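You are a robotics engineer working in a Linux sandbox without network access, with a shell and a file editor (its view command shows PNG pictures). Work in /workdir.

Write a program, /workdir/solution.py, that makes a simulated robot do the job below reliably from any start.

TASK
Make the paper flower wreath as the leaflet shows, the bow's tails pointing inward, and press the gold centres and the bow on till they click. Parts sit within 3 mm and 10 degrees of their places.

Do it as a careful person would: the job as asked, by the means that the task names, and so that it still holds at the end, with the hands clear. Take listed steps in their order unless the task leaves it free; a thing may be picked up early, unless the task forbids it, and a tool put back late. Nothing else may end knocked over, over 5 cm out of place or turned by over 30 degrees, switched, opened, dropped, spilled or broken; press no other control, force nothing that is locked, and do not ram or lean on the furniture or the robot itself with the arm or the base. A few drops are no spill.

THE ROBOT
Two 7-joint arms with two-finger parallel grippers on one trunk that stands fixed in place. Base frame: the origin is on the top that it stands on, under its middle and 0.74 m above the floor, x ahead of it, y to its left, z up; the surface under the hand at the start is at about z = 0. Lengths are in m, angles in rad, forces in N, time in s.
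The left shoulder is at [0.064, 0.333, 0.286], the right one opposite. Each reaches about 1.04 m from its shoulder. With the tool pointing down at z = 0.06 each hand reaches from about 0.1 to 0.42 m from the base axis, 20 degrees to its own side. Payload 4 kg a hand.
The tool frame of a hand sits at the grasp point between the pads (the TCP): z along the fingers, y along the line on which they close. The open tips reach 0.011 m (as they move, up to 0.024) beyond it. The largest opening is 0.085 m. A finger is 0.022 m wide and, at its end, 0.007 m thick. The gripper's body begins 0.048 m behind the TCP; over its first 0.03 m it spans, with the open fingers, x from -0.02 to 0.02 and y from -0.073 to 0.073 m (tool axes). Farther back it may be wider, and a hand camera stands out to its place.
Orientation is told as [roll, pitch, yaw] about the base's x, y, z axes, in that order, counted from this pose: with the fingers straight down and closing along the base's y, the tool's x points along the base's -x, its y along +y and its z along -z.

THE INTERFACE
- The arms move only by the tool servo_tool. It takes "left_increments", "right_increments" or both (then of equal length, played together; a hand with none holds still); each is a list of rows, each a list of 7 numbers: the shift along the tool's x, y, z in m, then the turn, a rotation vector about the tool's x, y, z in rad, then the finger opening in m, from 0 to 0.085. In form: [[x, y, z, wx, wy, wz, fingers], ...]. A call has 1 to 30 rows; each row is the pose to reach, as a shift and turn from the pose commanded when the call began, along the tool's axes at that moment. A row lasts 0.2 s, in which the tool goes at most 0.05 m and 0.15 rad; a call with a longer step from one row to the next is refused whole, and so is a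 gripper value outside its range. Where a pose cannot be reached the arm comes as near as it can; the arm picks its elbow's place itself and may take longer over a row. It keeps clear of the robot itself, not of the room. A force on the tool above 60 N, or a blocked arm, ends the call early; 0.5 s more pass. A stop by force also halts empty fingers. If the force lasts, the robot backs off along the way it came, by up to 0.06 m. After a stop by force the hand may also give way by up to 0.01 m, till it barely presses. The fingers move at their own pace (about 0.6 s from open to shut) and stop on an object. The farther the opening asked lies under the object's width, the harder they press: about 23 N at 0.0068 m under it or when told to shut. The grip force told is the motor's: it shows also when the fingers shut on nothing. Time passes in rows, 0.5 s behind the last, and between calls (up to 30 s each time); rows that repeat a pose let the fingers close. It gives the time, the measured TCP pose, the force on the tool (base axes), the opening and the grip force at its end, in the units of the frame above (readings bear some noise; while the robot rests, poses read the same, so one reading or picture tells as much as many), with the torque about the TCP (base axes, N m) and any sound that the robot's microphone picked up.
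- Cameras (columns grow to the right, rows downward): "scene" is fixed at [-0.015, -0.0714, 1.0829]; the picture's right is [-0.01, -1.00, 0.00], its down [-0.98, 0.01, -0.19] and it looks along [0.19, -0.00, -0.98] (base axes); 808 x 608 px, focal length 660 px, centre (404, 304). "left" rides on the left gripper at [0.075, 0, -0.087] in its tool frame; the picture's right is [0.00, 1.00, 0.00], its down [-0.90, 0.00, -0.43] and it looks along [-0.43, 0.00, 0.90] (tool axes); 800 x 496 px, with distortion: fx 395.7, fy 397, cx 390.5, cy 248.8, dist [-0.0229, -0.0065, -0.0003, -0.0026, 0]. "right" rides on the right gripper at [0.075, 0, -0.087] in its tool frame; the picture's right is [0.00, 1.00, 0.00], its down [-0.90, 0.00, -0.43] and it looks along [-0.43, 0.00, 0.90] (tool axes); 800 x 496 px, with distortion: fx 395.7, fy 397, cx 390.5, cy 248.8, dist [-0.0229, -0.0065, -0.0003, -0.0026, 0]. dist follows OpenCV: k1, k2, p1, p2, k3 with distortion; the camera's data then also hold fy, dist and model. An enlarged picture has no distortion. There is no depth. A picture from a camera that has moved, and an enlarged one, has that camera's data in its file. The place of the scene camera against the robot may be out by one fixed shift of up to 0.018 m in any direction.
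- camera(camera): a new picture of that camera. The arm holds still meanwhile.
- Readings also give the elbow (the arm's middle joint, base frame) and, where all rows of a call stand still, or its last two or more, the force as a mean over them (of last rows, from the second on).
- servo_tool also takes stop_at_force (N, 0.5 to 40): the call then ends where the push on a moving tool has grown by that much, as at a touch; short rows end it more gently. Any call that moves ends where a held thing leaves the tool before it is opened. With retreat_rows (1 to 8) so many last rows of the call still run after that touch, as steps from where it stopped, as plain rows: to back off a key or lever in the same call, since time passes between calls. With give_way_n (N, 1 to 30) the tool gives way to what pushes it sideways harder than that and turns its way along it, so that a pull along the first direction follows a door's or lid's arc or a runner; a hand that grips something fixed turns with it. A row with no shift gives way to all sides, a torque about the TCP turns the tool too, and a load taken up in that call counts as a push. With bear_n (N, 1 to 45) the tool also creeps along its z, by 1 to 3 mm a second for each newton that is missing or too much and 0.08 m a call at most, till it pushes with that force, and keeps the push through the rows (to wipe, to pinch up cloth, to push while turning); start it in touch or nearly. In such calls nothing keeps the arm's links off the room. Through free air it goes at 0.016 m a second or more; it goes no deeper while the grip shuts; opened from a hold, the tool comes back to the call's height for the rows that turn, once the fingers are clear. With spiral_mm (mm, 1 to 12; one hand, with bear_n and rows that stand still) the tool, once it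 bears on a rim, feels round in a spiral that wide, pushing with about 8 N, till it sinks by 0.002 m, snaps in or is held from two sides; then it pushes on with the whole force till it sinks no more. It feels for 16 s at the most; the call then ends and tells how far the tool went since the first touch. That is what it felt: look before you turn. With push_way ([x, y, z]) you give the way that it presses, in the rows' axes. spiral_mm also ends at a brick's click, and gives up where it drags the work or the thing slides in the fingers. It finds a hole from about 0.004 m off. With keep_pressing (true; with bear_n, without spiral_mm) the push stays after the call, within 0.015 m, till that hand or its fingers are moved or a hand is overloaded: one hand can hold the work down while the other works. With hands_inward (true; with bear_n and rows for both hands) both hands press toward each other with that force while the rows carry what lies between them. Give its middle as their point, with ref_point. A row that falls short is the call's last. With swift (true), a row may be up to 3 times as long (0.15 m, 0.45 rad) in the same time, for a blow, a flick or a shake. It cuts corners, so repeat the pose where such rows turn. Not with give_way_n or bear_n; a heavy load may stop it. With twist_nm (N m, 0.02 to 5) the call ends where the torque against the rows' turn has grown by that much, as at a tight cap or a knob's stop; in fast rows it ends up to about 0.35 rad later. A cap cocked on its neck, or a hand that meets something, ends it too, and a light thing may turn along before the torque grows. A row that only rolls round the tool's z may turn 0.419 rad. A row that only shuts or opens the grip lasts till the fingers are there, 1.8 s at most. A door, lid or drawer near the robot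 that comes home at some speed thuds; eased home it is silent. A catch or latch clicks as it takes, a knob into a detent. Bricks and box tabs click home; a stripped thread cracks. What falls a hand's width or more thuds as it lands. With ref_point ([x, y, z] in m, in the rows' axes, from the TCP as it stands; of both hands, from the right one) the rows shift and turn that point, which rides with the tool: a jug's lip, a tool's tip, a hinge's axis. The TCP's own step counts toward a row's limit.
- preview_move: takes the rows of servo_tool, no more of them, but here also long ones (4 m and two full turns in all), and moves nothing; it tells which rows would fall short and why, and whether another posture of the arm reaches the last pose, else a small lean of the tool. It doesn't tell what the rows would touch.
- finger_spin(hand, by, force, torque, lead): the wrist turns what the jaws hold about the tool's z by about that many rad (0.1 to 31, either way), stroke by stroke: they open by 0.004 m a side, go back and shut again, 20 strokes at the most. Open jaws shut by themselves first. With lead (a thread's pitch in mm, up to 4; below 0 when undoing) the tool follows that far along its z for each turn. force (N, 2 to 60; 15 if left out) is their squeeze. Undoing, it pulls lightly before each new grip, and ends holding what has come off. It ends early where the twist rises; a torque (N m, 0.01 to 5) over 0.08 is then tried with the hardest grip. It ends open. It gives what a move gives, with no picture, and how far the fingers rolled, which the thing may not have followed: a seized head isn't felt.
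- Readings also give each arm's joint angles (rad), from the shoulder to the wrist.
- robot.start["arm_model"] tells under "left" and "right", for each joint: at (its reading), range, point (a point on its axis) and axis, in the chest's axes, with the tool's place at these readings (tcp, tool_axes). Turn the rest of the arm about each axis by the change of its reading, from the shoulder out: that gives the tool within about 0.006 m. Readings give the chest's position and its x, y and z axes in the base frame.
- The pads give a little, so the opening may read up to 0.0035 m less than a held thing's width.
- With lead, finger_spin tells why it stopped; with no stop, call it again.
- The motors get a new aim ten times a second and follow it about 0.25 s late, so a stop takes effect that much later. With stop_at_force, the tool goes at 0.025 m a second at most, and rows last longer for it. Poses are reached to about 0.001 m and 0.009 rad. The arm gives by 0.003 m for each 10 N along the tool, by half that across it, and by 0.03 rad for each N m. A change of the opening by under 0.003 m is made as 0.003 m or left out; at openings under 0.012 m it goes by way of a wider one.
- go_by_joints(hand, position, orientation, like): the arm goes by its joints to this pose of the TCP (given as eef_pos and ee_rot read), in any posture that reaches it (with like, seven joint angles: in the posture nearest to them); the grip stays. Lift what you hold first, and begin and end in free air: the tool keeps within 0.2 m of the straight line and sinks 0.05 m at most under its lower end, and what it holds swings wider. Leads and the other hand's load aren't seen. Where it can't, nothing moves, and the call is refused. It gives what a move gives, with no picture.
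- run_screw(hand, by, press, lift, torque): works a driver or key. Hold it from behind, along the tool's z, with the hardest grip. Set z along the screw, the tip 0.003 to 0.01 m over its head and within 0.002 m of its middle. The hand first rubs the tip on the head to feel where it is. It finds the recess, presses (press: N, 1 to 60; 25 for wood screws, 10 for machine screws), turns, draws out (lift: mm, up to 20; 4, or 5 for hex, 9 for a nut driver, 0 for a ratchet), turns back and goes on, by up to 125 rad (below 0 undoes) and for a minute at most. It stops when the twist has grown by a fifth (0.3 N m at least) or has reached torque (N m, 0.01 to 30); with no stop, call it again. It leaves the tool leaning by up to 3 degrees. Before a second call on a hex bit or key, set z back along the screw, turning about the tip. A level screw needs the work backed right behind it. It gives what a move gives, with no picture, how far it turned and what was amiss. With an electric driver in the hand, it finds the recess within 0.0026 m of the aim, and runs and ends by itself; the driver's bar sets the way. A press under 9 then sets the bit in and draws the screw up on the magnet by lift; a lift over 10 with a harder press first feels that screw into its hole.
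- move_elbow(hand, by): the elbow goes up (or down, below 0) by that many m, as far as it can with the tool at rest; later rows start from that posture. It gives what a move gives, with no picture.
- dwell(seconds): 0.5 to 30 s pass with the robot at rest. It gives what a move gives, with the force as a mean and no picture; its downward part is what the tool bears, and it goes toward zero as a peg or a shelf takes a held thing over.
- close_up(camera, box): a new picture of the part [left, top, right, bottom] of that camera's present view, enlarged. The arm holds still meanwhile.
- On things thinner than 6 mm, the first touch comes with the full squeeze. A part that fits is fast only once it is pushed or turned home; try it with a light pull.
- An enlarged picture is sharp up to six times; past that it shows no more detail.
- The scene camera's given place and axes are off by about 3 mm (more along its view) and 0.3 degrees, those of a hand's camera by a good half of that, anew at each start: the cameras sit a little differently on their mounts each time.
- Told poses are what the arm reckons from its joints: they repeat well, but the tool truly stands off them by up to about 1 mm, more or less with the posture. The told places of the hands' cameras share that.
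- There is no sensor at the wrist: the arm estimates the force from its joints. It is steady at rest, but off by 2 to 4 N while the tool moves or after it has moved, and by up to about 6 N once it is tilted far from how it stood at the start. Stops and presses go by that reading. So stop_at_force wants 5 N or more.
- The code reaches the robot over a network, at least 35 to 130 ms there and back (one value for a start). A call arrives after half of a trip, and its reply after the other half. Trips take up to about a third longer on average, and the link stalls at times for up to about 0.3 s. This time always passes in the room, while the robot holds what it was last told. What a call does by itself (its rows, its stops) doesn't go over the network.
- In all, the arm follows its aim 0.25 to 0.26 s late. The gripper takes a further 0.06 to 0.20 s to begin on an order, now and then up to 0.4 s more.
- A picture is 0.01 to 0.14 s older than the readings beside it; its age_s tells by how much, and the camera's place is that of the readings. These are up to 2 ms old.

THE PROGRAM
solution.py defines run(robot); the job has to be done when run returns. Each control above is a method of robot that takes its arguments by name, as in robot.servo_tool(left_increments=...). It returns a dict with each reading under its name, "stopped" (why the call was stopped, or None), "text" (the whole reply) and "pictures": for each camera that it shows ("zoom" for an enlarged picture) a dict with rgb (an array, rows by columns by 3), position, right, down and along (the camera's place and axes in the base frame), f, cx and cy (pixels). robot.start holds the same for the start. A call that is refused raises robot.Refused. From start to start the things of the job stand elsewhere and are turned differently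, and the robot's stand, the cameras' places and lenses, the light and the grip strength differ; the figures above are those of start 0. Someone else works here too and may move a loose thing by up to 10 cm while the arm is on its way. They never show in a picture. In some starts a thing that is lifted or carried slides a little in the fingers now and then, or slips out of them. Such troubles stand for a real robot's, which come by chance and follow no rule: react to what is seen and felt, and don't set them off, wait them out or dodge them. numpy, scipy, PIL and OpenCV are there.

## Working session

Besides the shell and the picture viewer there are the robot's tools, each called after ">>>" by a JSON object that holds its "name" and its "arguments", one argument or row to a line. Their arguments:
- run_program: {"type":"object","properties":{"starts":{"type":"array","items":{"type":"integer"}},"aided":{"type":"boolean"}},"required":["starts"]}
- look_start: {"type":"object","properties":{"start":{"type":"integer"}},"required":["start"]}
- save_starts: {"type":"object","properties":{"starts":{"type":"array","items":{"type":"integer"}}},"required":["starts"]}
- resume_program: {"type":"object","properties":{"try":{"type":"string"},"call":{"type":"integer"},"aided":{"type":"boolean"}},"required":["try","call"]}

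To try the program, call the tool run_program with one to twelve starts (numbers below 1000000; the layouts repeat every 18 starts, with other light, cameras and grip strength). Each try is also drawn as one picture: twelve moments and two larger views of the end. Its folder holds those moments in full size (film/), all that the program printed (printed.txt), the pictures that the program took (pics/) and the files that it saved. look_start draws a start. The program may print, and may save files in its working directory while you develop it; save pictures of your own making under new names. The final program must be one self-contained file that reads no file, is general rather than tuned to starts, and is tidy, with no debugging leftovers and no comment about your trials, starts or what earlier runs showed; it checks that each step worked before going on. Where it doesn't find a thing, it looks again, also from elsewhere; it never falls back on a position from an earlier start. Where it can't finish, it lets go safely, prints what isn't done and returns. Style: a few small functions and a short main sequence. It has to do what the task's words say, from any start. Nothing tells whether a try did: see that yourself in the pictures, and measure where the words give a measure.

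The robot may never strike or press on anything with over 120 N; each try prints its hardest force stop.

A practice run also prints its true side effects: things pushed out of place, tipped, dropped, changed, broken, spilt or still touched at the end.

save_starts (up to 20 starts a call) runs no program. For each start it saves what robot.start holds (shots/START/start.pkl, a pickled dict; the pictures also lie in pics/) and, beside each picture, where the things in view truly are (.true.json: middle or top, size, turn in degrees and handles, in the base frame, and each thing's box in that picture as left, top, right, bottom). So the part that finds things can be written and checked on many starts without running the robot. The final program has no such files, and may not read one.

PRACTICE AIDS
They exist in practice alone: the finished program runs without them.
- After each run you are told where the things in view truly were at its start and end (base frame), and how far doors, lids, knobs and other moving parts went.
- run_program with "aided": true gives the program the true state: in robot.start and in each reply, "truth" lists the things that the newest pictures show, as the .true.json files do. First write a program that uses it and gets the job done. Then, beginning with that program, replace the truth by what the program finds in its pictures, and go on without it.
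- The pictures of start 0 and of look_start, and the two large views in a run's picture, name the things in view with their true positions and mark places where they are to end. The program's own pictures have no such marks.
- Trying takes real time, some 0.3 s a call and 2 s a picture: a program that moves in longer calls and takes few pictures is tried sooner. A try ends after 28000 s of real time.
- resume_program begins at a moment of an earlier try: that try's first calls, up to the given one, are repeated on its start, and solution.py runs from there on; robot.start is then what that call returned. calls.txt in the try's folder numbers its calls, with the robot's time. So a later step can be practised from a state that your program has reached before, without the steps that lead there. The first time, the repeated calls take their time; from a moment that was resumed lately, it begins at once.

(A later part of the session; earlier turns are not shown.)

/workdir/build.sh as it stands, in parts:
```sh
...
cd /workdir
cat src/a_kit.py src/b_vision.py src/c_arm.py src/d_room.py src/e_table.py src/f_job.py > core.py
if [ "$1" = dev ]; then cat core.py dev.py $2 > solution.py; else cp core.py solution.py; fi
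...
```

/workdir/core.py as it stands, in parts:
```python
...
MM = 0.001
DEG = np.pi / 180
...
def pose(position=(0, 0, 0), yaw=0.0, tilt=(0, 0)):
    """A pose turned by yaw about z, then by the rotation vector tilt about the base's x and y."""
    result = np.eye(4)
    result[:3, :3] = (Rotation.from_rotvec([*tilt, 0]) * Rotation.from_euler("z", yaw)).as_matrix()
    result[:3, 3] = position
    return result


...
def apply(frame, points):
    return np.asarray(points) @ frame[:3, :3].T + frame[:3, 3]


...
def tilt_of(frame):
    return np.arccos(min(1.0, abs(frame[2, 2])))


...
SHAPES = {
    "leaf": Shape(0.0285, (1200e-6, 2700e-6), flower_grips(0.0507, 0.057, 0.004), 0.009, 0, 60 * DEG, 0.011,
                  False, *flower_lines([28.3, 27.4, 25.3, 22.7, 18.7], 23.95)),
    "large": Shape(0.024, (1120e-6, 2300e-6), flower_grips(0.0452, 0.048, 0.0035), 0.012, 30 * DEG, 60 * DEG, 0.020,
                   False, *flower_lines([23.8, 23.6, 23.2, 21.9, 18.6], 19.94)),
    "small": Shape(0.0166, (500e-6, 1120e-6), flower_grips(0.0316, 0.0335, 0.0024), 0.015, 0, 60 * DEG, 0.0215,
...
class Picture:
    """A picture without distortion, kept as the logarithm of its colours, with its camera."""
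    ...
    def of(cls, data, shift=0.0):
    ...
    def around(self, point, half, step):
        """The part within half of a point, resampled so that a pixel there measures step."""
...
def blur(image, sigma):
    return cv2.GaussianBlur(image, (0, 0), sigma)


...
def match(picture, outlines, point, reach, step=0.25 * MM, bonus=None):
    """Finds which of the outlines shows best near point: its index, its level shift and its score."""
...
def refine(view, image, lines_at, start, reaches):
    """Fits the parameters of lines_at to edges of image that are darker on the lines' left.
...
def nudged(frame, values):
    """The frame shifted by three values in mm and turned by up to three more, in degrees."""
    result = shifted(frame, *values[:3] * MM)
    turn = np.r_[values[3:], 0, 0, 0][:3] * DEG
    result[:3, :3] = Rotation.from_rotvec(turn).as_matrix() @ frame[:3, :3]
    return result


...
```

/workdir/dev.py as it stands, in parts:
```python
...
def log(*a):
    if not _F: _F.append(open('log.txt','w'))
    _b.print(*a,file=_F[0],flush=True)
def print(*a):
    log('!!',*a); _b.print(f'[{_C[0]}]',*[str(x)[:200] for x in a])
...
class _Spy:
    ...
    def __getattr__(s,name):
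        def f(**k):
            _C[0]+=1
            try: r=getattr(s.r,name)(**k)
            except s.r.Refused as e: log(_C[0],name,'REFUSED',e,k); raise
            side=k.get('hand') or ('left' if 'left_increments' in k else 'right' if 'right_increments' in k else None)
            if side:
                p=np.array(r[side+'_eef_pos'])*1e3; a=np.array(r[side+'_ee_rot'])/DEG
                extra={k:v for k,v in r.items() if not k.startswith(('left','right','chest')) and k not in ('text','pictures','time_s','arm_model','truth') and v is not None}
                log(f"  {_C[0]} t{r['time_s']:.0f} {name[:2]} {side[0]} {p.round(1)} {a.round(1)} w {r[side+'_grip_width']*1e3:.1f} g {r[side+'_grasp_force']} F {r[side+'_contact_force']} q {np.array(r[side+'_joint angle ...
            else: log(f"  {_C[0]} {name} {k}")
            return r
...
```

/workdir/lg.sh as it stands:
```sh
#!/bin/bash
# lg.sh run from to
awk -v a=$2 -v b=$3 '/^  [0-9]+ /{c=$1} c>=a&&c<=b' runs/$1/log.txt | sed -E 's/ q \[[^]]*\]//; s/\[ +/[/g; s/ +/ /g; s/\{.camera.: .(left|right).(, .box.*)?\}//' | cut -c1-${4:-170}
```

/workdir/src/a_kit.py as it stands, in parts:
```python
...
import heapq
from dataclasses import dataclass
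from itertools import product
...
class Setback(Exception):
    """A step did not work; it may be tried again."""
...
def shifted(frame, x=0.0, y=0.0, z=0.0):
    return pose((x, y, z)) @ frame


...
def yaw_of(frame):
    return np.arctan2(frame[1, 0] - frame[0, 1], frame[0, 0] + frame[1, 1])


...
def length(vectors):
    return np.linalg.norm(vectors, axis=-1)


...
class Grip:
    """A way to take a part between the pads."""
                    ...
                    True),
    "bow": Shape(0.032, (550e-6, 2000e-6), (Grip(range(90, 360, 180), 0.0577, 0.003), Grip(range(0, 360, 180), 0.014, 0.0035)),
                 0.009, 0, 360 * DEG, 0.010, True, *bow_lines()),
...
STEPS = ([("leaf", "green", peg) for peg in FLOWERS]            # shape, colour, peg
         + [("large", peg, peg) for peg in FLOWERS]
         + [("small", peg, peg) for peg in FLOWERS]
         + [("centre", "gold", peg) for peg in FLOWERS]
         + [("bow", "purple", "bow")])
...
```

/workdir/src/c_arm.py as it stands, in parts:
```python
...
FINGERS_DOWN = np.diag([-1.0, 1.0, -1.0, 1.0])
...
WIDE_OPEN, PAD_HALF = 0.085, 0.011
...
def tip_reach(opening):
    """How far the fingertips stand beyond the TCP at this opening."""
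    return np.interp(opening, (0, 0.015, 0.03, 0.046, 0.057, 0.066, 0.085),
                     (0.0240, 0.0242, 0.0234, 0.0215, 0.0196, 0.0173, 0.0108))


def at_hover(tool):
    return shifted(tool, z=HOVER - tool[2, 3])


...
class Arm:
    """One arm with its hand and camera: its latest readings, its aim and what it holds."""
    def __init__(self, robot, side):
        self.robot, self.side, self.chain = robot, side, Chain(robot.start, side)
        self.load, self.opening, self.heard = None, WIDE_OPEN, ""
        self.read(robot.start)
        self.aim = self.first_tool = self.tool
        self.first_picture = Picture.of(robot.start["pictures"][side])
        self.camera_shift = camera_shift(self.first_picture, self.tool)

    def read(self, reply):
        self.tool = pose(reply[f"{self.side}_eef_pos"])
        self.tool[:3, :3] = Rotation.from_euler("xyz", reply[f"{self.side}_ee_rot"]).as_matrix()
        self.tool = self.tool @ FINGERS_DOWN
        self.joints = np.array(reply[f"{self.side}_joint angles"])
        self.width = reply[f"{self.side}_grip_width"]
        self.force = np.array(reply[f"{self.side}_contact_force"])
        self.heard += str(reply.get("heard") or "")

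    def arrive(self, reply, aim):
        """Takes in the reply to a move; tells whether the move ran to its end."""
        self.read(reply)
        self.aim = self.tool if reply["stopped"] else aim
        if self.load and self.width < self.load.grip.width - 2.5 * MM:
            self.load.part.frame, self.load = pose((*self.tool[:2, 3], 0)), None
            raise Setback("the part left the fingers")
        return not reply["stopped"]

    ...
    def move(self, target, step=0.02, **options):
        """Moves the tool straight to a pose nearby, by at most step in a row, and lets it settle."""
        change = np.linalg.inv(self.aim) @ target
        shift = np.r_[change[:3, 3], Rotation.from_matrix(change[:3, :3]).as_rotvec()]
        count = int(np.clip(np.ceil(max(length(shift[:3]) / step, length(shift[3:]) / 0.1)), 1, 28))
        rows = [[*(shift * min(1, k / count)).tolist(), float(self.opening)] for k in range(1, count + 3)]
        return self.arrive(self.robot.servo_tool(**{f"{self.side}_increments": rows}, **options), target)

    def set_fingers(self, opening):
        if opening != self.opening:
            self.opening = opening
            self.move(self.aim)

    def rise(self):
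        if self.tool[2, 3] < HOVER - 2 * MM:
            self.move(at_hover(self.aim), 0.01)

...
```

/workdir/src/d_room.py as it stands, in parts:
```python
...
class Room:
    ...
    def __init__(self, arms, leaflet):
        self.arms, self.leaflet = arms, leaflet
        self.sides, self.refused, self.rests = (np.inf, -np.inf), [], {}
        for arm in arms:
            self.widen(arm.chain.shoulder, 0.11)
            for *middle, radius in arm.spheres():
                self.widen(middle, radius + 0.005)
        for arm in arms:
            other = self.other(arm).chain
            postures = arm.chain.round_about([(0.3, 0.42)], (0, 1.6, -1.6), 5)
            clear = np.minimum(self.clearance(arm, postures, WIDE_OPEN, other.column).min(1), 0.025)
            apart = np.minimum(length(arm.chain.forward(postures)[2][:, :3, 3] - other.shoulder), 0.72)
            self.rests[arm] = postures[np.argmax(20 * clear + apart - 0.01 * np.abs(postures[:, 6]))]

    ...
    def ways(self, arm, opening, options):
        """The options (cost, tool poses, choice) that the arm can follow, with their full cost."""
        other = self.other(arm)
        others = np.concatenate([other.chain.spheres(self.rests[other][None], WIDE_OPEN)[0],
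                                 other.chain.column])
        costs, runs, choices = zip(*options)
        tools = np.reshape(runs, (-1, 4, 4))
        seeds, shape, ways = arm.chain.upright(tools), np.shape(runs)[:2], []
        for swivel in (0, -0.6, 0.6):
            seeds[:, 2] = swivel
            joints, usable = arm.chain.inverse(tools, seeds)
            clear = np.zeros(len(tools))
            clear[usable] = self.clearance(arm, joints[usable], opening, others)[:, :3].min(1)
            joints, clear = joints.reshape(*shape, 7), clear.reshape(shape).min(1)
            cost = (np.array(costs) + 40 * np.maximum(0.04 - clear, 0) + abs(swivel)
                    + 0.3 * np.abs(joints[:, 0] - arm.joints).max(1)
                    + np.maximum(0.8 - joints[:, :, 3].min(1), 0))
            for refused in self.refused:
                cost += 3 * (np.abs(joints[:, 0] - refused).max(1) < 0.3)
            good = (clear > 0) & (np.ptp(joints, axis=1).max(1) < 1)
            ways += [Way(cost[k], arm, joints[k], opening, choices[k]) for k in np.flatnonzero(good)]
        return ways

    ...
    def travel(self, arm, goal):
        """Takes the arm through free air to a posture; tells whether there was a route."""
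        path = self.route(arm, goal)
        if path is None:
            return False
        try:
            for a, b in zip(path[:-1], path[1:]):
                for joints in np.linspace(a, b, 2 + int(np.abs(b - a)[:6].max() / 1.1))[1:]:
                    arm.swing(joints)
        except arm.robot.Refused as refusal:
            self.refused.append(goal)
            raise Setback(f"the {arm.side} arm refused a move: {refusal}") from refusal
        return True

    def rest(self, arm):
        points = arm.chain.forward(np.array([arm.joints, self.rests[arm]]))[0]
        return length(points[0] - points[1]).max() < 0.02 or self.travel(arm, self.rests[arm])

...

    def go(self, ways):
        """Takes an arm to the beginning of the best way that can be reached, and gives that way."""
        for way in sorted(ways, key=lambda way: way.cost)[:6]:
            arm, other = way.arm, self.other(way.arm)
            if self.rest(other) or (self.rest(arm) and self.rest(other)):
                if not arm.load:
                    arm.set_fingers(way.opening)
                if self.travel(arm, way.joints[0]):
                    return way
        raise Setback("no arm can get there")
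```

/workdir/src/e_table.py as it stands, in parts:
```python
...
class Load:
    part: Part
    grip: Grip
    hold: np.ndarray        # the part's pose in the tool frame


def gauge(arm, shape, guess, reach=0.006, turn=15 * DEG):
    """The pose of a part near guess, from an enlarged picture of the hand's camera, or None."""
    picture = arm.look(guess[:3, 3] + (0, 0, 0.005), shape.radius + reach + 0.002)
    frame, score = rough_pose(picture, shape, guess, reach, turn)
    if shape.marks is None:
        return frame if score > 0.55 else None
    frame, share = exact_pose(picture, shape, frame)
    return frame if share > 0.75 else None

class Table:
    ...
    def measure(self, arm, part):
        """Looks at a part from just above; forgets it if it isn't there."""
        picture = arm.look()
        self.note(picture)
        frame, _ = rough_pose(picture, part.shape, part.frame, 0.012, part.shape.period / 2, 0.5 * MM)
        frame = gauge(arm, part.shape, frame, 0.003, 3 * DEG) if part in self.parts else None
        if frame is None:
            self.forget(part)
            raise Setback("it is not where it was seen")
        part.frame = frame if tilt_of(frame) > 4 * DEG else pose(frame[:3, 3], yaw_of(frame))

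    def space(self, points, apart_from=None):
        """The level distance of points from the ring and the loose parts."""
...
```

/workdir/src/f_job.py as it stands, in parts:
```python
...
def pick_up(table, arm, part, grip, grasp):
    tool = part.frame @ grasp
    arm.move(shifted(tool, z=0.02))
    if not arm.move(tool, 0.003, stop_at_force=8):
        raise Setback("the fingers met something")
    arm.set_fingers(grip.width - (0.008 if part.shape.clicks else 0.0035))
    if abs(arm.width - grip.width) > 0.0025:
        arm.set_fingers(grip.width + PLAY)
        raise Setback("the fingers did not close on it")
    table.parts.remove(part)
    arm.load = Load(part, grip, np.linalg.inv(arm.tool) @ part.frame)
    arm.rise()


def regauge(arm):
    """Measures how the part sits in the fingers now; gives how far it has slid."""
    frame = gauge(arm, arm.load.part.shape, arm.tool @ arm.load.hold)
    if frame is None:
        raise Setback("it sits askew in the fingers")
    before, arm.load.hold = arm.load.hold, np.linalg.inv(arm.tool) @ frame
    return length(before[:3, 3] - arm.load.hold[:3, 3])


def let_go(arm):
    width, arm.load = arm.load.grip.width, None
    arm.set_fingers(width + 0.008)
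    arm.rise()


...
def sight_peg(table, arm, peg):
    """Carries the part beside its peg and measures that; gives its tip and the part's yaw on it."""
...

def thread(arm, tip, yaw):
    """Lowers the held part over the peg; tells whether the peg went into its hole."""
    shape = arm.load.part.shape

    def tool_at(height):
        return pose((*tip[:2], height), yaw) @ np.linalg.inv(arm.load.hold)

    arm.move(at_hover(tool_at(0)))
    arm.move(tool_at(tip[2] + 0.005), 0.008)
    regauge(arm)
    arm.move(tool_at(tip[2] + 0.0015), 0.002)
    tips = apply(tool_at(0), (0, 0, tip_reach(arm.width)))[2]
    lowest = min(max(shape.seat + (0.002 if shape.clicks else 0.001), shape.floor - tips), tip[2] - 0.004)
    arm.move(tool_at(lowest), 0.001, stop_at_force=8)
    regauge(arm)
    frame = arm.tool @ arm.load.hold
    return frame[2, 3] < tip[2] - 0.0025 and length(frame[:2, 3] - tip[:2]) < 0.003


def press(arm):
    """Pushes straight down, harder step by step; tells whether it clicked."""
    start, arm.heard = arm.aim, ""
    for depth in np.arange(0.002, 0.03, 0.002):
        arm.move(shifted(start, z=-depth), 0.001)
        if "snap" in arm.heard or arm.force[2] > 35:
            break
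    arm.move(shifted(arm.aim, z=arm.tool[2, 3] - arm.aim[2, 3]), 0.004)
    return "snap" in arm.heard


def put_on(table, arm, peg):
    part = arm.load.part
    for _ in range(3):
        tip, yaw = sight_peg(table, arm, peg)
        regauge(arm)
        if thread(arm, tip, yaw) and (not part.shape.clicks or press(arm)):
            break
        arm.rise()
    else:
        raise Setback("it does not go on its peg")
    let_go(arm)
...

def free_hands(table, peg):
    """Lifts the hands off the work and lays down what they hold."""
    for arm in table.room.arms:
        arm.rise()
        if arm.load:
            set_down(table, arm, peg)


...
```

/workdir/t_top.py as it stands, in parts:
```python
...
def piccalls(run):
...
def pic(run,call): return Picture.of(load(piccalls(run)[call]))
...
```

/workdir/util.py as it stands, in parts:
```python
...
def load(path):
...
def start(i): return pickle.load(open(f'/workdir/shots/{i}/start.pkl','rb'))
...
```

```bash
cd /workdir && ./lg.sh 010_start3 312 347 | grep -vE 'rough|close_up|camera' | sed -E 's/ t[0-9]+ / /'; ./lg.sh 010_start4 297 342 | grep -vE 'rough|close_up|camera' | sed -E 's/ t[0-9]+ / /'
```

```text
 312 go r [93.8 92.4 75.4] [0. 0.1 -137.8] w 67.7 g 0.0 F [-0.4, -0.6, 0.0] {'head pan, tilt': [0.225, 1.072]}
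 way right cost 1.3 clear [262.644 88.736 20.655] width 0.0577 direct True
 exact (92.6,90.0,-0.1) yaw -46.5 tilt 0.1 1.0
 315 se r [92.4 89.8 42.4] [0.1 0. -136.5] w 67.7 g 0.1 F [-1.9, -0.7, 1.3] {'head pan, tilt': [0.225, 1.072]}
 316 se r [92.5 90.2 22.4] [0. 0.1 -136.5] w 67.7 g 0.1 F [0.1, -1.1, 1.6] {'head pan, tilt': [0.225, 1.072]}
 317 se r [92.4 90.2 22.9] [0. 0.1 -136.5] w 55.6 g 20.8 F [-0.2, -1.5, 4.1] {'head pan, tilt': [0.225, 1.072]}
 318 se r [92.5 89.9 75.1] [0.1 0.1 -136.5] w 55.6 g 20.3 F [-0.8, -1.5, -0.1] {'head pan, tilt': [0.225, 1.072]}
 319 go r [310.7 53.1 75. ] [-0.1 0.1 -172. ] w 55.6 g 21.3 F [-2.2, -1.8, -0.9] {'head pan, tilt': [0.225, 1.072]}
 way right cost 0.5 clear [30.715 82.746 162.089] 
 peg [355.204 59.2 17. ] [356.104 58.597 17. ]
 exact (307.7,52.3,48.0) yaw -82.2 tilt 3.1 0.89
 slid 5.0 hold (3.2,0.4,-27.0) yaw 89.8 tilt 3.1
 322 se r [357.7 59.3 74.5] [0.6 3. -171.8] w 55.6 g 20.9 F [-0.7, -0.9, 2.0] {'head pan, tilt': [0.225, 1.072]}
 323 se r [357.6 59.2 48.8] [0.6 3. -171.8] w 57.2 g 34.0 F [-0.4, -1.4, 1.1] {'head pan, tilt': [0.225, 1.072]}
 exact (357.4,58.6,24.1) yaw -81.9 tilt 1.5 1.0
 slid 2.8 hold (1.5,0.3,-24.7) yaw 89.9 tilt 1.5
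 325 se r [357.1 58.7 43.2] [0.2 1.4 -171.8] w 57.2 g 33.9 F [-0.8, -2.1, 0.3] {'head pan, tilt': [0.225, 1.072]}
 326 se r [357.6 59.6 37.6] [0.2 1.5 -171.8] w 57.2 g 33.6 F [-0.9, -2.1, 4.3] {'head pan, tilt': [0.225, 1.072]}
 exact (356.8,58.6,13.1) yaw -81.9 tilt 0.1 1.0
 slid 0.5 hold (1.6,0.8,-24.4) yaw 89.9 tilt 1.5
 328 se r [357.7 60.1 37.5] [0.1 1.6 -171.9] w 57.2 g 34.0 F [-0.8, -2.7, 7.8] {'head pan, tilt': [0.225, 1.072]}
 329 se r [358. 60.6 37.2] [0. 1.6 -171.8] w 57.2 g 33.9 F [-1.4, -2.4, 11.5] {'head pan, tilt': [0.225, 1.072]}
 330 se r [358.3 61. 37.2] [-0.1 1.7 -171.8] w 57.2 g 33.5 F [-1.1, -2.0, 14.4] {'head pan, tilt': [0.225, 1.072]}
 331 se r [358.4 61.4 37.2] [-0.1 1.7 -171.8] w 57.2 g 33.6 F [-1.3, -2.3, 16.3] {'head pan, tilt': [0.225, 1.072]}
 332 se r [358.9 61.8 36. ] [-0.1 1.8 -171.9] w 57.2 g 33.7 F [-1.0, -2.5, 18.0] {'head pan, tilt': [0.225, 1.072]}
 333 se r [359.4 62. 35.1] [-0.1 1.8 -171.9] w 57.2 g 33.4 F [-0.6, -3.0, 20.1] {'head pan, tilt': [0.225, 1.072]}
 334 se r [360.1 62.4 33.7] [-0.2 1.9 -171.9] w 57.2 g 33.9 F [0.6, -1.7, 20.4] {'head pan, tilt': [0.225, 1.072]}
 335 se r [361.6 62.6 31.6] [-0.3 2.1 -171.9] w 57.2 g 33.3 F [2.8, -1.3, 19.0] {'head pan, tilt': [0.225, 1.072]}
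 336 se r [362.1 62.9 30.9] [-0.3 2.4 -172. ] w 57.2 g 33.4 F [3.3, -2.0, 20.9] {'head pan, tilt': [0.225, 1.072]}
 337 se r [362.4 63.3 30.8] [-0.4 2.5 -172. ] w 57.2 g 33.9 F [3.1, -2.0, 24.9] {'head pan, tilt': [0.225, 1.072]}
 338 se r [362.4 63.4 29.4] [-0.3 2.5 -172. ] w 57.2 g 33.7 F [3.1, -2.1, 27.1] {'head pan, tilt': [0.225, 1.072]}
 339 se r [362.4 63.5 29.2] [-0.1 2.4 -172. ] w 57.2 g 33.9 F [2.5, -2.8, 31.0] {'head pan, tilt': [0.225, 1.072]}
 340 se r [362.4 63.6 29.2] [-0.1 2.4 -172. ] w 57.2 g 33.7 F [2.0, -3.6, 33.4] {'head pan, tilt': [0.225, 1.072]}
 341 se r [362.4 63.6 29.1] [-0.1 2.3 -172. ] w 57.2 g 33.6 F [1.2, -4.6, 37.3] {'head pan, tilt': [0.225, 1.072]}
 342 se r [357.1 59.1 30.3] [0.2 1.5 -171.9] w 57.2 g 33.5 F [1.0, 0.2, 3.2] {'head pan, tilt': [0.225, 1.072]}
 343 se r [356.4 59. 74.7] [0.2 1.4 -171.8] w 57.2 g 34.0 F [-0.6, -1.1, 0.0] {'head pan, tilt': [0.225, 1.072]}
 344 go r [311.7 53.5 75.1] [0.2 1.5 -171.8] w 57.2 g 34.0 F [-2.1, -0.8, -0.3] {'head pan, tilt': [0.225, 1.072]}
 way right cost 0.3 clear [32.943 82.841 163.162] 
 peg [356.104 58.597 17. ] [352.072 55.642 17. ]
 exact (305.3,51.5,52.0) yaw -81.1 tilt 1.5 0.39
!! Trouble with the purple bow: it sits askew in the fingers.
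 347 go r [239.6 221.8 74.5] [0.2 1.5 -150.1] w 57.2 g 33.8 F [-1.8, -1.7, -1.1] {'head pan, tilt': [0.225, 1.072]}
 way right cost 0.7 clear [136.78 97.102 79.433] 
 297 go l [140.1 -222.3 74.7] [-0.3 -0.1 137.9] w 68.0 g 0.1 F [-0.4, 0.1, 0.4] 
 way left cost 1.9 clear [240.168 137.571 6.651] width 0.0577 direct True
 exact (136.8,-219.9,-0.3) yaw -133.0 tilt 0.5 1.0
 300 se l [137. -219.9 42.1] [0.1 0.1 137. ] w 68.0 g 0.0 F [-0.4, 0.3, 1.4] 
 301 se l [136.9 -219.5 22.2] [0.1 0.1 137. ] w 68.0 g 0.0 F [-0.7, -0.3, 1.1] 
 302 se l [137. -219.5 22.2] [0.1 0.1 137. ] w 50.2 g 0.1 F [-0.6, -0.3, 1.1] 
 303 se l [137. -219.5 22.2] [0.1 0.1 137. ] w 68.0 g 0.1 F [-0.6, -0.4, 1.1] 
!! Trouble with the purple bow: the fingers did not close on it.
 304 se l [137. -219.9 75.1] [0.1 0.1 137. ] w 68.0 g 0.1 F [-0.6, -0.5, 0.5] 
 305 go l [137. -219.9 75.1] [0.1 0.1 137. ] w 68.0 g 0.1 F [-0.7, -0.5, 0.5] 
 way left cost 1.4 clear [242.289 139.342 7.031] width 0.0577 direct True
 exact (137.6,-200.5,-4.2) yaw 8.7 tilt 5.5 0.53
!! Trouble with the purple bow: it is not where it was seen.
 308 go l [224.2 -229.1 75.4] [0.1 -0.2 153.2] w 68.0 g 0.0 F [0.8, -0.6, 0.1] 
 way left cost 0.1 clear [173.697 138.67 66.683] width 0.0577 direct True
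 exact (224.2,-229.1,-0.4) yaw -118.1 tilt 0.6 1.0
 311 se l [223.9 -228.9 41.8] [0. 0. 151.8] w 68.0 g 0.1 F [0.5, 0.1, 1.3] 
 312 se l [224.3 -228.7 22.3] [0. 0. 151.8] w 68.0 g 0.0 F [-0.2, 0.7, 1.4] 
 313 se l [224.3 -228.8 22.8] [0.1 0. 151.8] w 55.5 g 21.4 F [-0.3, 0.8, 1.9] 
 314 se l [223.9 -228.9 75.1] [0.1 0. 151.8] w 55.9 g 14.9 F [-0.1, 0.7, 1.1] 
 315 go l [289.1 -13.7 75.2] [0.3 0.1 -179.8] w 55.9 g 15.9 F [-0.8, -0.1, 0.2] 
 way left cost 0.2 clear [66.845 133.809 168.997] 
 peg [333.682 -13.255 17. ] [334.316 -13.183 17. ]
 exact (285.6,-13.5,48.2) yaw -89.9 tilt 3.3 1.0
 slid 5.3 hold (3.5,-0.4,-27.0) yaw 89.9 tilt 3.5
 318 se l [336.6 -13.3 74.8] [0.4 3.5 -179.4] w 55.9 g 15.9 F [-1.0, 1.1, -0.2] 
 319 se l [335.8 -13.4 49.2] [0.4 3.5 -179.4] w 56.6 g 25.2 F [-0.7, 0.8, 0.9] 
 exact (335.9,-13.9,24.7) yaw -89.6 tilt 1.7 0.94
 slid 3.4 hold (1.4,0.3,-24.4) yaw 89.8 tilt 1.8
 321 se l [335.3 -12.7 43.3] [0.2 1.9 -179. ] w 56.6 g 24.8 F [0.1, 0.6, 0.6] 
 322 se l [335.4 -13.1 37.2] [0.3 2. -179. ] w 56.6 g 24.9 F [-1.0, 1.7, 5.3] 
 exact (334.6,-13.5,12.7) yaw -89.1 tilt 0.1 1.0
 slid 0.2 hold (1.6,0.3,-24.5) yaw 89.9 tilt 1.9
 324 se l [335.4 -13.5 36.9] [0.4 2.1 -179. ] w 56.6 g 24.7 F [-0.6, 1.1, 8.4] 
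 325 se l [335.8 -13.7 36.8] [0.4 2.1 -179. ] w 56.6 g 24.1 F [-0.8, 1.9, 11.2] 
 326 se l [336.2 -14.2 36.8] [0.4 2.1 -179. ] w 56.6 g 24.7 F [-1.2, 2.5, 14.9] 
 327 se l [336.4 -14.5 36.6] [0.6 2.3 -179. ] w 56.6 g 24.8 F [-0.6, 2.2, 18.4] 
 328 se l [337.7 -15. 35.3] [0.6 2.3 -179. ] w 56.6 g 24.5 F [0.0, 2.4, 19.6] 
 329 se l [338.2 -15.4 33.5] [0.6 2.4 -178.9] w 56.6 g 24.4 F [1.0, 2.5, 20.0] 
 330 se l [338.6 -15.5 30.7] [0.7 2.4 -178.9] w 57.4 g 24.5 F [2.9, 0.7, 17.3] 
 331 se l [339.2 -15.7 29.8] [0.8 2.6 -178.9] w 57.4 g 24.6 F [3.4, 1.3, 19.1] 
 332 se l [339.4 -15.7 29.5] [0.8 2.5 -179.3] w 57.4 g 24.7 F [2.5, 2.0, 23.2] 
 333 se l [339.3 -15.7 29.2] [0.6 2.5 -179.3] w 57.4 g 24.5 F [1.8, 2.5, 27.5] 
 334 se l [339.3 -15.8 29. ] [0.3 2.4 -179.3] w 56.6 g 24.7 F [1.2, 3.0, 31.5] 
 335 se l [339.4 -15.9 28.9] [0.2 2.3 -179.3] w 56.6 g 24.5 F [0.6, 4.0, 35.9] 
 336 se l [335.3 -13.2 29.6] [0.3 1.8 -179.4] w 56.6 g 25.1 F [2.0, 0.1, 3.0] 
 337 se l [334.4 -12.9 74.8] [0.3 1.7 -179.4] w 56.6 g 24.5 F [-0.7, 0.9, -0.8] 
 338 go l [290. -13.3 75.1] [0.3 2. -179.4] w 56.6 g 24.8 F [-0.9, 0.6, -0.5] 
 way left cost 0.0 clear [70.294 133.824 167.53 ] 
 peg [334.316 -13.183 17. ] [331.426 -11.67 17. ]
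 exact (288.1,-13.7,57.4) yaw -89.1 tilt 25.0 0.89
 slid 6.8 hold (2.5,0.3,-17.7) yaw 90.4 tilt 27.0
 341 se l [325.8 -12.4 74.8] [-1.7 27. 179.7] w 56.6 g 24.8 F [-2.2, -1.3, 0.5] 
 342 se l [325.9 -11.6 39.1] [-1.6 26.9 179.8] w 56.6 g 25.3 F [-1.7, 1.0, 1.3] 
```

```bash
cd /workdir && cat > t_bow.py <<'EOF'
from t_top import *
np.set_printoptions(precision=2,suppress=True,linewidth=200)
def tool_at(run,call,side):
    for l in open(f'runs/{run}/log.txt'):
        m=re.match(r'  (\d+) t\d+ \w\w (\w) \[([^]]*)\] \[([^]]*)\] w ([\d.]+)',l)
        if m and int(m[1])<=call and m[2]==side: T=pose(np.array(m[3].split(),float)/1e3); T[:3,:3]=Rotation.from_euler('xyz',np.array(m[4].split(),float)*DEG).as_matrix(); w=float(m[5])
    return T@FINGERS_DOWN,w
def logged(run,call):
    c=0
    for l in open(f'runs/{run}/log.txt'):
        m=re.match(r'  (\d+) ',l)
        if m: c=int(m[1])
        m=re.match(r'    exact \(([^)]*)\) yaw ([-\d.]+)',l)
        if m and c==call: return pose(np.array(m[1].split(','),float)/1e3,float(m[2])*DEG)
if __name__=='__main__':
  sh=SHAPES['bow']
  for run,side,cs in (('010_start6','r',(369,376,379,382,451,458,461)),('010_start4','l',(310,317,320,323)),('010_start1','r',(315,323,326,329)),('010_start10','l',(371,379,382,385))):
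    for c in cs:
        p=pic(run,c); g=logged(run,c); T,w=tool_at(run,c,side)
        view=p.around(g[:3,3],0.044,0.1*MM); im=blur(view.log.mean(2),1.0); out=''
        for n in (6,7):
            f=lambda t: apply(nudged(g,t[:6]),sh.marks*(1+0.01*np.r_[t,0][6],1,1))
            v,share=refine(view,im,f,np.zeros(n),(10,7,4,3,2)); F=nudged(g,v[:6]); H=FINGERS_DOWN@np.linalg.inv(T)@F
            out+=f' | {H[:3,3]*1e3} tilt {tilt_of(H)/DEG:.1f} sh {share:.2f} {v[6:]}'
        print(run[-7:],c,w,out)
EOF
python t_bow.py
```

```text
_start6 369 67.7  | [ -1.57  -0.49 -71.14] tilt 15.3 sh 0.47 [] | [-38.94  -0.52  -4.47] tilt 35.1 sh 0.67 [-44.56]
_start6 376 56.0  | [ -0.     0.11 -21.11] tilt 7.2 sh 0.58 [] | [-26.39   1.02   8.81] tilt 18.8 sh 0.67 [-31.45]
_start6 379 57.2  | [ -0.68   1.34 -23.77] tilt 13.7 sh 0.36 [] | [ -2.96   1.33 -20.95] tilt 14.2 sh 0.44 [-2.57]
_start6 382 57.2  | [ -7.44   1.27 -16.72] tilt 18.0 sh 0.56 [] | [  1.01   0.58 -27.29] tilt 11.7 sh 0.44 [1.29]
_start6 451 69.2  | [  1.26   2.21 -74.38] tilt 15.3 sh 0.44 [] | [ 11.41   0.85 -79.61] tilt 45.0 sh 0.50 [1.21]
_start6 458 56.0  | [ -1.    -0.11 -18.48] tilt 7.8 sh 0.50 [] | [-21.77   1.11   5.2 ] tilt 14.3 sh 0.56 [-26.58]
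_start6 461 57.2  | [ -3.43  -0.3  -19.61] tilt 7.5 sh 0.47 [] | [ 15.08  -1.31 -38.57] tilt 18.3 sh 0.53 [18.79]
_start4 310 68.0  | [  0.61  -0.47 -76.92] tilt 0.4 sh 1.00 [] | [  0.42  -0.47 -76.63] tilt 0.1 sh 1.00 [-0.2]
_start4 317 55.9  | [  4.39  -0.73 -28.21] tilt 3.4 sh 1.00 [] | [  0.46  -0.71 -23.85] tilt 0.2 sh 1.00 [-4.26]
_start4 320 56.6  | [  2.25  -0.06 -25.6 ] tilt 1.8 sh 0.97 [] | [ -0.69  -0.03 -22.29] tilt 0.7 sh 1.00 [-3.27]
_start4 323 56.6  | [  2.5   -0.1  -25.64] tilt 1.9 sh 1.00 [] | [ -0.34  -0.09 -22.48] tilt 0.6 sh 1.00 [-3.18]
_start1 315 67.9  | [ -2.17   0.11 -74.62] tilt 1.1 sh 0.53 [] | [ -0.65   0.12 -77.42] tilt 0.7 sh 0.53 [1.83]
_start1 323 56.6  | [  2.9    0.01 -25.72] tilt 2.7 sh 1.00 [] | [ -0.04  -0.01 -22.46] tilt 0.2 sh 1.00 [-3.24]
_start1 326 57.7  | [ -1.54   0.23 -22.91] tilt 2.7 sh 0.44 [] | [ -3.74   0.19 -20.01] tilt 2.2 sh 0.44 [-2.83]
_start1 329 57.7  | [  0.74   0.22 -23.35] tilt 0.9 sh 1.00 [] | [ -0.62   0.22 -21.82] tilt 0.2 sh 1.00 [-1.55]
start10 371 67.7  | [  1.14  -1.07 -75.97] tilt 8.9 sh 0.33 [] | [  31.69   -2.75 -126.4 ] tilt 34.1 sh 0.33 [51.82]
start10 379 55.9  | [  4.98   0.02 -28.51] tilt 2.4 sh 0.56 [] | [  1.28   0.05 -24.35] tilt 0.1 sh 0.56 [-4.03]
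start10 382 57.6  | [  2.6   -0.4  -24.99] tilt 0.3 sh 0.56 [] | [  1.57  -0.4  -23.82] tilt 0.3 sh 0.56 [-1.17]
start10 385 57.6  | [  3.08  -0.42 -24.72] tilt 10.1 sh 0.39 [] | [ -6.13  -0.45 -15.09] tilt 0.4 sh 0.53 [-9.9]
```

```bash
cd /workdir && cat > t_sq.py <<'EOF'
from t_bow import *
import collections
def shift_of(run,side):
    s=start(int(run.split('start')[1])); 
    class R: start=s
    return Arm(R,side).camera_shift
def held(run):
    c=0
    for l in open(f'runs/{run}/log.txt'):
        m=re.match(r'  (\d+) close_up ..camera.: .(\w+)',l)
        if m: c,side=int(m[1]),m[2]
        m=re.match(r"=== STEP \('(\w+)",l)
        if m: kind=m[1]
        if l.startswith('    slid'): yield c,side,kind
if __name__=='__main__':
  R=collections.defaultdict(list)
  for run in ('010_start1','010_start2','010_start3','010_start4','010_start10'):
    S={k:shift_of(run,k) for k in('left','right')}; pc=piccalls(run)
    for c,side,kind in list(held(run)):
        if kind=='centre': continue
        sh=SHAPES[kind]; g=logged(run,c); T,w=tool_at(run,c,side[0]); p=Picture.of(load(pc[c]),T[:3,:3]@S[side])
        view=p.around(g[:3,3],sh.radius+0.012,0.1*MM); im=blur(view.log.mean(2),1.0); ax=g[:3,:3].T@T[:3,1]
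        f=lambda t: apply(nudged(g,t[:6]),sh.marks+0.01*t[6]*(sh.marks@ax)[...,None]*ax)
        v,share=refine(view,im,f,np.zeros(7),(10,7,4,3)); H=FINGERS_DOWN@np.linalg.inv(T)@nudged(g,v[:6])
        if share>0.9 and tilt_of(T)<6*DEG: R[kind,run[-7:]].append((w,v[6],w/(1+v[6]/100),*H[:3,3]*1e3,tilt_of(H)/DEG))
  for k,v in sorted(R.items()): print(k,len(v),np.mean(v,0),np.std(v,0))
EOF
python t_sq.py; ./lg.sh 010_start10 288 303 | grep -vE 'rough|close_up|camera'; grep -E '^  29[0-9] ' runs/010_start10/log.txt | grep -o 'like.*' 
```

```text
('bow', '_start1') 3 [ 57.33  -1.83  58.4   -1.74   0.09 -22.19   0.21] [0.52 1.16 0.2  0.26 0.14 0.09 0.17]
('bow', '_start2') 3 [ 57.67  -1.24  58.4   -0.6   -0.09 -22.19   0.67] [0.61 1.61 0.52 0.56 0.12 0.84 0.15]
('bow', '_start3') 12 [ 56.7   -3.24  58.6   -1.73   0.43 -19.94   0.61] [0.71 1.3  0.29 0.62 0.21 1.23 0.29]
('bow', '_start4') 15 [ 56.42  -3.02  58.18  -2.08   0.63 -19.8    0.61] [0.56 1.07 0.53 0.87 0.35 1.18 0.25]
('bow', 'start10') 3 [ 57.03  -1.82  58.09  -0.58  -0.07 -22.93   0.31] [0.8  1.24 0.23 0.24 0.24 0.58 0.11]
('large', '_start1') 9 [ 45.1    0.07  45.07  -0.1   -0.02 -24.91   0.95] [0.14 0.13 0.13 0.32 0.2  0.12 0.33]
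('large', '_start2') 9 [ 45.2    0.13  45.14   0.4   -0.11 -24.94   0.54] [0.   0.22 0.1  0.45 0.23 0.38 0.18]
('large', '_start3') 9 [ 44.93  -0.03  44.95  -0.22  -0.05 -24.8    0.86] [0.19 0.16 0.15 0.31 0.5  0.44 0.34]
('large', '_start4') 9 [ 44.93   0.01  44.93  -0.51   0.24 -24.85   0.91] [0.19 0.22 0.23 0.21 0.13 0.32 0.35]
('large', 'start10') 9 [ 45.1   -0.01  45.11   0.51  -0.32 -24.95   1.05] [0.14 0.21 0.18 0.6  0.24 0.32 0.46]
('leaf', '_start1') 9 [ 50.7   -0.07  50.74  -0.06   0.27 -24.57   0.7 ] [0.   0.11 0.06 0.25 0.36 0.15 0.28]
('leaf', '_start2') 9 [ 50.8   -0.    50.8   -0.12  -0.15 -24.93   0.64] [0.   0.17 0.09 0.35 0.24 0.5  0.4 ]
('leaf', '_start3') 9 [ 50.8   -0.07  50.83  -0.05  -0.08 -24.26   0.74] [0.   0.12 0.06 0.17 0.28 0.28 0.25]
('leaf', '_start4') 9 [ 50.9   -0.14  50.97  -0.82   0.47 -24.8    0.92] [0.   0.17 0.09 0.18 0.32 0.26 0.34]
('leaf', 'start10') 9 [ 50.8   -0.07  50.84   0.08  -0.26 -24.51   0.98] [0.   0.11 0.06 0.24 0.16 0.18 0.32]
('small', '_start1') 8 [ 31.2    0.66  31.     0.51   0.47 -25.66   2.01] [0.   0.76 0.24 0.75 0.33 0.85 0.12]
('small', '_start2') 9 [ 31.4    0.97  31.1    0.81  -0.52 -26.11   1.83] [0.   0.67 0.21 0.73 0.19 0.81 0.32]
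('small', '_start3') 9 [ 31.1    0.76  30.87   0.57  -0.14 -25.91   1.43] [0.   0.42 0.13 0.29 0.29 0.62 0.54]
('small', '_start4') 9 [ 31.2    0.87  30.93   0.72  -0.04 -26.25   1.25] [0.   0.47 0.14 0.55 0.26 0.49 0.21]
('small', 'start10') 9 [ 31.3    0.88  31.03   0.67  -0.51 -26.39   1.75] [0.   0.29 0.09 0.36 0.16 0.33 0.38]
 288 t455 se l [398.3 298.8 47.1] [-0.1 0. -113.2] w 12.4 g 19.3 F [1.8, -1.3, 2.3] 
 289 t457 se l [398.3 298.7 47.1] [-0.1 0. -113.2] w 20.4 g 0.1 F [1.9, -1.3, 2.2] 
 290 t458 se l [398.1 298.9 75.4] [-0.1 0. -113.2] w 20.4 g 0.0 F [0.2, -0.5, -0.9] 
=== STEP ('centre', 'gold', 'red') ['goce595,564', 'goce81,248', 'pubo275,-19']
 292 t462 go l [426.4 310.8 236.7] [0.2 -0.4 -146.6] w 20.4 g 0.1 F [1.2, -0.9, -0.9] 
 293 t464 go l [359.9 328.2 420.7] [0.1 0.2 179.9] w 20.4 g 0.1 F [1.6, -2.2, -0.5] 
 294 t465 se r [304.7 -156.8 420.2] [0.1 -0.1 -144.8] w 20.7 g 0.0 F [1.1, -1.2, -0.9] 
295 go_by_joints REFUSED it found no way there; nothing moved {'hand': 'right', 'position': [0.08217708427297621, 0.24711877704161095, 0.07500000000000007], 'orientation'
!! Trouble with the gold centre: the right arm refused a move: it found no way there; nothing moved.
296 go_by_joints REFUSED it found no way there; nothing moved {'hand': 'right', 'position': [0.08193038726301932, 0.24691177367154302, 0.07500000000000001], 'orientation'
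!! Trouble with the gold centre: the right arm refused a move: it found no way there; nothing moved.
297 go_by_joints REFUSED it found no way there; nothing moved {'hand': 'right', 'position': [0.08162776858089243, 0.2468016294789166, 0.07499999999999973], 'orientation':
!! Trouble with the gold centre: the right arm refused a move: it found no way there; nothing moved.
 298 t470 go r [238.7 116.1 261.7] [-14.8 -10.3 177. ] w 20.7 g 0.0 F [0.7, 0.2, -1.7] 
 299 t474 go r [83.4 244.2 74.6] [-0.2 -24.1 120.1] w 20.7 g 0.0 F [1.6, 1.4, -0.9] 
 way right cost 7.3 clear [231.757 95.274 12.578] width 0.0125 direct False
 302 t476 se r [80.7 244.7 49.4] [-0.2 -24.1 120.1] w 20.7 g 0.0 F [0.4, -1.1, -2.1] 
 303 t478 se r [80.6 244.9 29. ] [-0.2 -24.1 120.1] w 20.7 g 0.0 F [2.4, -0.1, -0.3] 
```

```bash
cd /workdir && grep -ho "'heard': '[^']*'" runs/*/log.txt | sort | uniq -c; grep -ho "'stopped': '[^']*'" runs/*/log.txt | sort | uniq -c; python - <<'EOF'
p='src/a_kit.py'; s=open(p).read()
s=s.replace("from dataclasses import dataclass","from dataclasses import dataclass, replace")
s=s.replace("Grip(range(90, 360, 180), 0.0577, 0.003)","Grip(range(90, 360, 180), 0.0584, 0.0035)")
open(p,'w').write(s)

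p='src/c_arm.py'; s=open(p).read()
s=s.replace('self.load, self.opening, self.heard = None, WIDE_OPEN, ""','self.load, self.opening, self.clicked = None, WIDE_OPEN, False')
s=s.replace('self.heard += str(reply.get("heard") or "")','self.clicked |= "snap" in str(reply.get("heard"))')
s=s.replace("self.width < self.load.grip.width - 2.5 * MM","self.width < self.load.least_width")
open(p,'w').write(s)

p='src/d_room.py'; s=open(p).read()
s=s.replace("self.sides, self.refused, self.rests = (np.inf, -np.inf), [], {}","self.sides, self.rests = (np.inf, -np.inf), {}")
s=s.replace('''            for refused in self.refused:
                cost += 3 * (np.abs(joints[:, 0] - refused).max(1) < 0.3)
''','')
s=s.replace('''        except arm.robot.Refused as refusal:
            self.refused.append(goal)
            raise Setback(f"the {arm.side} arm refused a move: {refusal}") from refusal
''','''        except arm.robot.Refused:
            return False
''')
a=s.index("    def go(self")
s=s[:a]+'''    def go(self, ways):
        """Takes an arm to the beginning of the best way that can be reached, and gives that way."""
        for _ in range(min(len(ways), 10)):
            way = min(ways, key=lambda way: way.cost)
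            arm, other = way.arm, self.other(way.arm)
            if self.rest(other) or (self.rest(arm) and self.rest(other)):
                if not arm.load:
                    arm.set_fingers(way.opening)
                if self.travel(arm, way.joints[0]):
                    return way
            for alike in ways:
                if alike.arm is arm:
                    alike.cost += 3 * np.exp(-2 * length(alike.joints[0] - way.joints[0]))
        raise Setback("no arm can get there")


'''
open(p,'w').write(s)

p='src/e_table.py'; s=open(p).read()
s=s.replace('''    hold: np.ndarray        # the part's pose in the tool frame
''','''    hold: np.ndarray        # the part's pose in the tool frame
    least_width: float      # fingers that stand closer have lost it

    def shape(self, width):
        """The part's shape between fingers so far apart: the bow gives in a grip."""
        shape, across = self.part.shape, self.hold[1, :3]
        if self.part.kind != "bow":
            return shape
        squash = np.eye(3) - (1 - width / self.grip.width) * np.outer(across, across)
        return replace(shape, outline=shape.outline @ squash, marks=shape.marks @ squash)
''')
s=s.replace('''        part.frame = frame if tilt_of(frame) > 4 * DEG else pose(frame[:3, 3], yaw_of(frame))
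''','''        part.frame = frame if tilt_of(frame) > 4 * DEG else pose(frame[:3, 3], yaw_of(frame))
        part.frame[2, 3] = max(part.frame[2, 3], -0.6 * MM)
''')
open(p,'w').write(s)

p='src/f_job.py'; s=open(p).read()
s=s.replace('''    arm.set_fingers(grip.width - (0.008 if part.shape.clicks else 0.0035))
    if abs(arm.width - grip.width) > 0.0025:
''','''    squeeze = 0.008 if part.shape.clicks else 0.0035
    least_width = grip.width - 0.7 * squeeze
    arm.set_fingers(grip.width - squeeze)
    if not least_width < arm.width < grip.width + 0.0025:
''')
s=s.replace("Load(part, grip, np.linalg.inv(arm.tool) @ part.frame)","Load(part, grip, np.linalg.inv(arm.tool) @ part.frame, least_width)")
s=s.replace("gauge(arm, arm.load.part.shape, arm.tool @ arm.load.hold)","gauge(arm, arm.load.shape(arm.width), arm.tool @ arm.load.hold)")
a=s.index("def thread("); b=s.index("def free_hands")
s=s[:a]+'''def thread(arm, tip, yaw):
    """Lowers the held part over the peg; tells whether the peg went into its hole."""
    shape = arm.load.part.shape

    def tool_at(height):
        return pose((*tip[:2], height), yaw) @ np.linalg.inv(arm.load.hold)

    regauge(arm)
    arm.move(at_hover(tool_at(0)))
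    arm.move(tool_at(tip[2] + 0.005), 0.008)
    regauge(arm)
    arm.move(tool_at(tip[2] + 0.0015), 0.002)
    tips = apply(tool_at(0), (0, 0, tip_reach(arm.width)))[2]
    lowest = min(max(shape.seat + (0.002 if shape.clicks else 0.001), shape.floor - tips), tip[2] - 0.004)
    arm.move(tool_at(lowest), 0.001, stop_at_force=8)
    regauge(arm)
    miss = (arm.tool @ arm.load.hold)[:3, 3] - (*tip[:2], lowest)
    return arm.clicked or (miss[2] < 0.0018 and length(miss[:2]) < 0.0025)


def press(arm):
    """Pushes straight down, harder step by step, till it clicks; then eases off."""
    start = arm.aim
    for depth in np.arange(0.002, 0.03, 0.002):
        if arm.clicked or arm.force[2] > 30:
            break
        arm.move(shifted(start, z=-depth), 0.001)
    arm.move(shifted(arm.aim, z=arm.tool[2, 3] - arm.aim[2, 3]), 0.004)


def press_from_above(arm, frame):
    """Presses a part that stands on its peg with the tips of the shut fingers."""
    arm.set_fingers(0.0)
    over = pose((*frame[:2, 3], frame[2, 3] + 0.018 + tip_reach(0)), yaw_of(arm.aim @ FINGERS_DOWN))
    arm.move(at_hover(over) @ FINGERS_DOWN)
    arm.move(over @ FINGERS_DOWN, 0.004, stop_at_force=8)
    press(arm)
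    arm.rise()


def put_on(table, arm, peg):
    """Puts the held part on its peg and checks how it sits; if badly, it counts as loose again."""
    part, arm.clicked = arm.load.part, False
    for aside in (0, 0.8 * MM, -0.8 * MM):
        tip, yaw = sight_peg(table, arm, peg)
        if thread(arm, tip + aside * arm.tool[:3, 0], yaw):
            break
        arm.rise()
    else:
        raise Setback("it does not go on its peg")
    if part.shape.clicks:
        press(arm)
    let_go(arm)
    part.frame = pose((*tip[:2], part.shape.seat), yaw)
    if part.shape.clicks and not arm.clicked:
        press_from_above(arm, part.frame)
    if arm.clicked:
        return
    frame = gauge(arm, part.shape, part.frame)
    if frame is None:
        raise Setback("it is not on its peg")
    error = np.linalg.inv(part.frame) @ frame
    if part.shape.clicks or length(error[:3, 3]) > 0.003 or max(abs(yaw_of(error)), tilt_of(error)) > 8 * DEG:
        part.frame = frame
        table.parts.append(part)
        raise Setback("it sits badly on its peg")


'''+s[b:]
open(p,'w').write(s)

p='dev.py'; s=open(p).read()
s=s.replace("'arm_model','truth')","'arm_model','truth','head pan, tilt')")
open(p,'w').write(s)
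EOF
cat > x1.py <<'EOF'

# experiment: bow only, by the knot; then the top press
STEPS[:]=STEPS[-1:]
SHAPES['bow']=replace(SHAPES['bow'],grips=SHAPES['bow'].grips[1:])
_pr=press;_k=[0]
def press(arm):
    _k[0]+=1
    if _k[0]>1: _pr(arm)
EOF
./build.sh dev x1.py
```

```text
     27 'heard': 'snap'
      1 'stopped': 'stopped (right hand): the held thing left the tool; the commanded pose is now the measured one'
```

>>> {"name": "run_program", "arguments": {
  "starts": [3,4],
  "aided": true
}}

```text
start 3: the program ran to its end; ended at 83 s after 43 calls; force stops 0; side effects: none; picture: runs/011_start3/film.png
truly, at the start (base frame, m): wreath ring middle [0.285, 0.049, 0.012], turned -82.0 degrees; leaf rosette middle [0.276, 0.221, 0.005], turned -149.0 degrees; large white flower middle [0.114, -0.049, 0.004], turned 41.0 degrees; small white flower middle [0.416, 0.337, 0.003], turned 0.0 degrees; leaf rosette middle [0.202, -0.169, 0.005], turned -79.0 degrees; large red flower middle [0.175, 0.248, 0.004], turned 116.0 degrees; small red flower middle [0.339, -0.134, 0.003], turned 18.0 degrees; leaf rosette middle [0.262, 0.312, 0.005], turned 51.0 degrees; large blue flower middle [0.092, -0.201, 0.004], turned 101.0 degrees; small blue flower middle [0.361, 0.208, 0.003], turned 107.0 degrees; gold flower centre middle [0.352, 0.357, 0.006], turned -24.0 degrees; gold flower centre middle [0.369, 0.31, 0.006], turned 155.0 degrees; gold flower centre middle [0.359, -0.197, 0.006], turned 142.0 degrees; purple paper bow middle [0.087, 0.084, 0.006], turned -46.0 degrees; wreath leaflet middle [0.53, 0.096, 0.133], turned -90.0 degrees
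truly, at the end (base frame, m): wreath ring middle [0.285, 0.049, 0.012], turned -82.0 degrees; leaf rosette middle [0.276, 0.221, 0.005], turned -149.0 degrees; large white flower middle [0.114, -0.049, 0.004], turned 41.0 degrees; small white flower middle [0.416, 0.337, 0.003], turned 0.0 degrees; leaf rosette middle [0.202, -0.169, 0.005], turned -79.0 degrees; large red flower middle [0.175, 0.248, 0.004], turned 116.0 degrees; small red flower middle [0.339, -0.134, 0.003], turned 18.0 degrees; leaf rosette middle [0.262, 0.312, 0.005], turned 51.0 degrees; large blue flower middle [0.092, -0.201, 0.004], turned 101.0 degrees; small blue flower middle [0.361, 0.208, 0.003], turned 107.0 degrees; gold flower centre middle [0.359, -0.197, 0.006], turned 142.0 degrees; purple paper bow middle [0.347, 0.057, 0.015], turned -82.0 degrees; wreath leaflet middle [0.53, 0.096, 0.133], turned -90.0 degrees
[43] The wreath is done.

start 4: the program ran to its end; ended at 90 s after 42 calls; force stops 0; side effects: none; picture: runs/011_start4/film.png
truly, at the start (base frame, m): wreath ring middle [0.262, -0.013, 0.012], turned -90.0 degrees; leaf rosette middle [0.318, 0.398, 0.005], turned 153.0 degrees; large white flower middle [0.402, -0.009, 0.004], turned -87.0 degrees; small white flower middle [0.405, 0.078, 0.003], turned -87.0 degrees; leaf rosette middle [0.072, -0.102, 0.005], turned -33.0 degrees; large red flower middle [0.334, 0.148, 0.004], turned 54.0 degrees; small red flower middle [0.311, -0.148, 0.003], turned -1.0 degrees; leaf rosette middle [0.193, 0.362, 0.005], turned 60.0 degrees; large blue flower middle [0.438, -0.255, 0.004], turned -149.0 degrees; small blue flower middle [0.04, 0.192, 0.003], turned 134.0 degrees; gold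 flower centre middle [0.251, 0.221, 0.006], turned -75.0 degrees; gold flower centre middle [0.132, 0.182, 0.006], turned 109.0 degrees; gold flower centre middle [0.356, -0.18, 0.006], turned 100.0 degrees; purple paper bow middle [0.131, -0.214, 0.006], turned -133.0 degrees; wreath leaflet middle [0.551, 0.03, 0.133], turned -90.0 degrees
truly, at the end (base frame, m): wreath ring middle [0.262, -0.013, 0.012], turned -90.0 degrees; leaf rosette middle [0.318, 0.398, 0.005], turned 153.0 degrees; large white flower middle [0.402, -0.009, 0.004], turned -87.0 degrees; small white flower middle [0.405, 0.078, 0.003], turned -87.0 degrees; leaf rosette middle [0.072, -0.102, 0.005], turned -33.0 degrees; large red flower middle [0.334, 0.148, 0.004], turned 54.0 degrees; small red flower middle [0.311, -0.148, 0.003], turned -1.0 degrees; leaf rosette middle [0.193, 0.362, 0.005], turned 60.0 degrees; large blue flower middle [0.438, -0.255, 0.004], turned -149.0 degrees; small blue flower middle [0.04, 0.192, 0.003], turned 134.0 degrees; gold flower centre middle [0.251, 0.221, 0.006], turned -75.0 degrees; gold flower centre middle [0.132, 0.182, 0.006], turned 109.0 degrees; gold flower centre middle [0.356, -0.18, 0.006], turned 100.0 degrees; purple paper bow middle [0.324, -0.013, 0.015], turned -89.0 degrees
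[42] The wreath is done.
```

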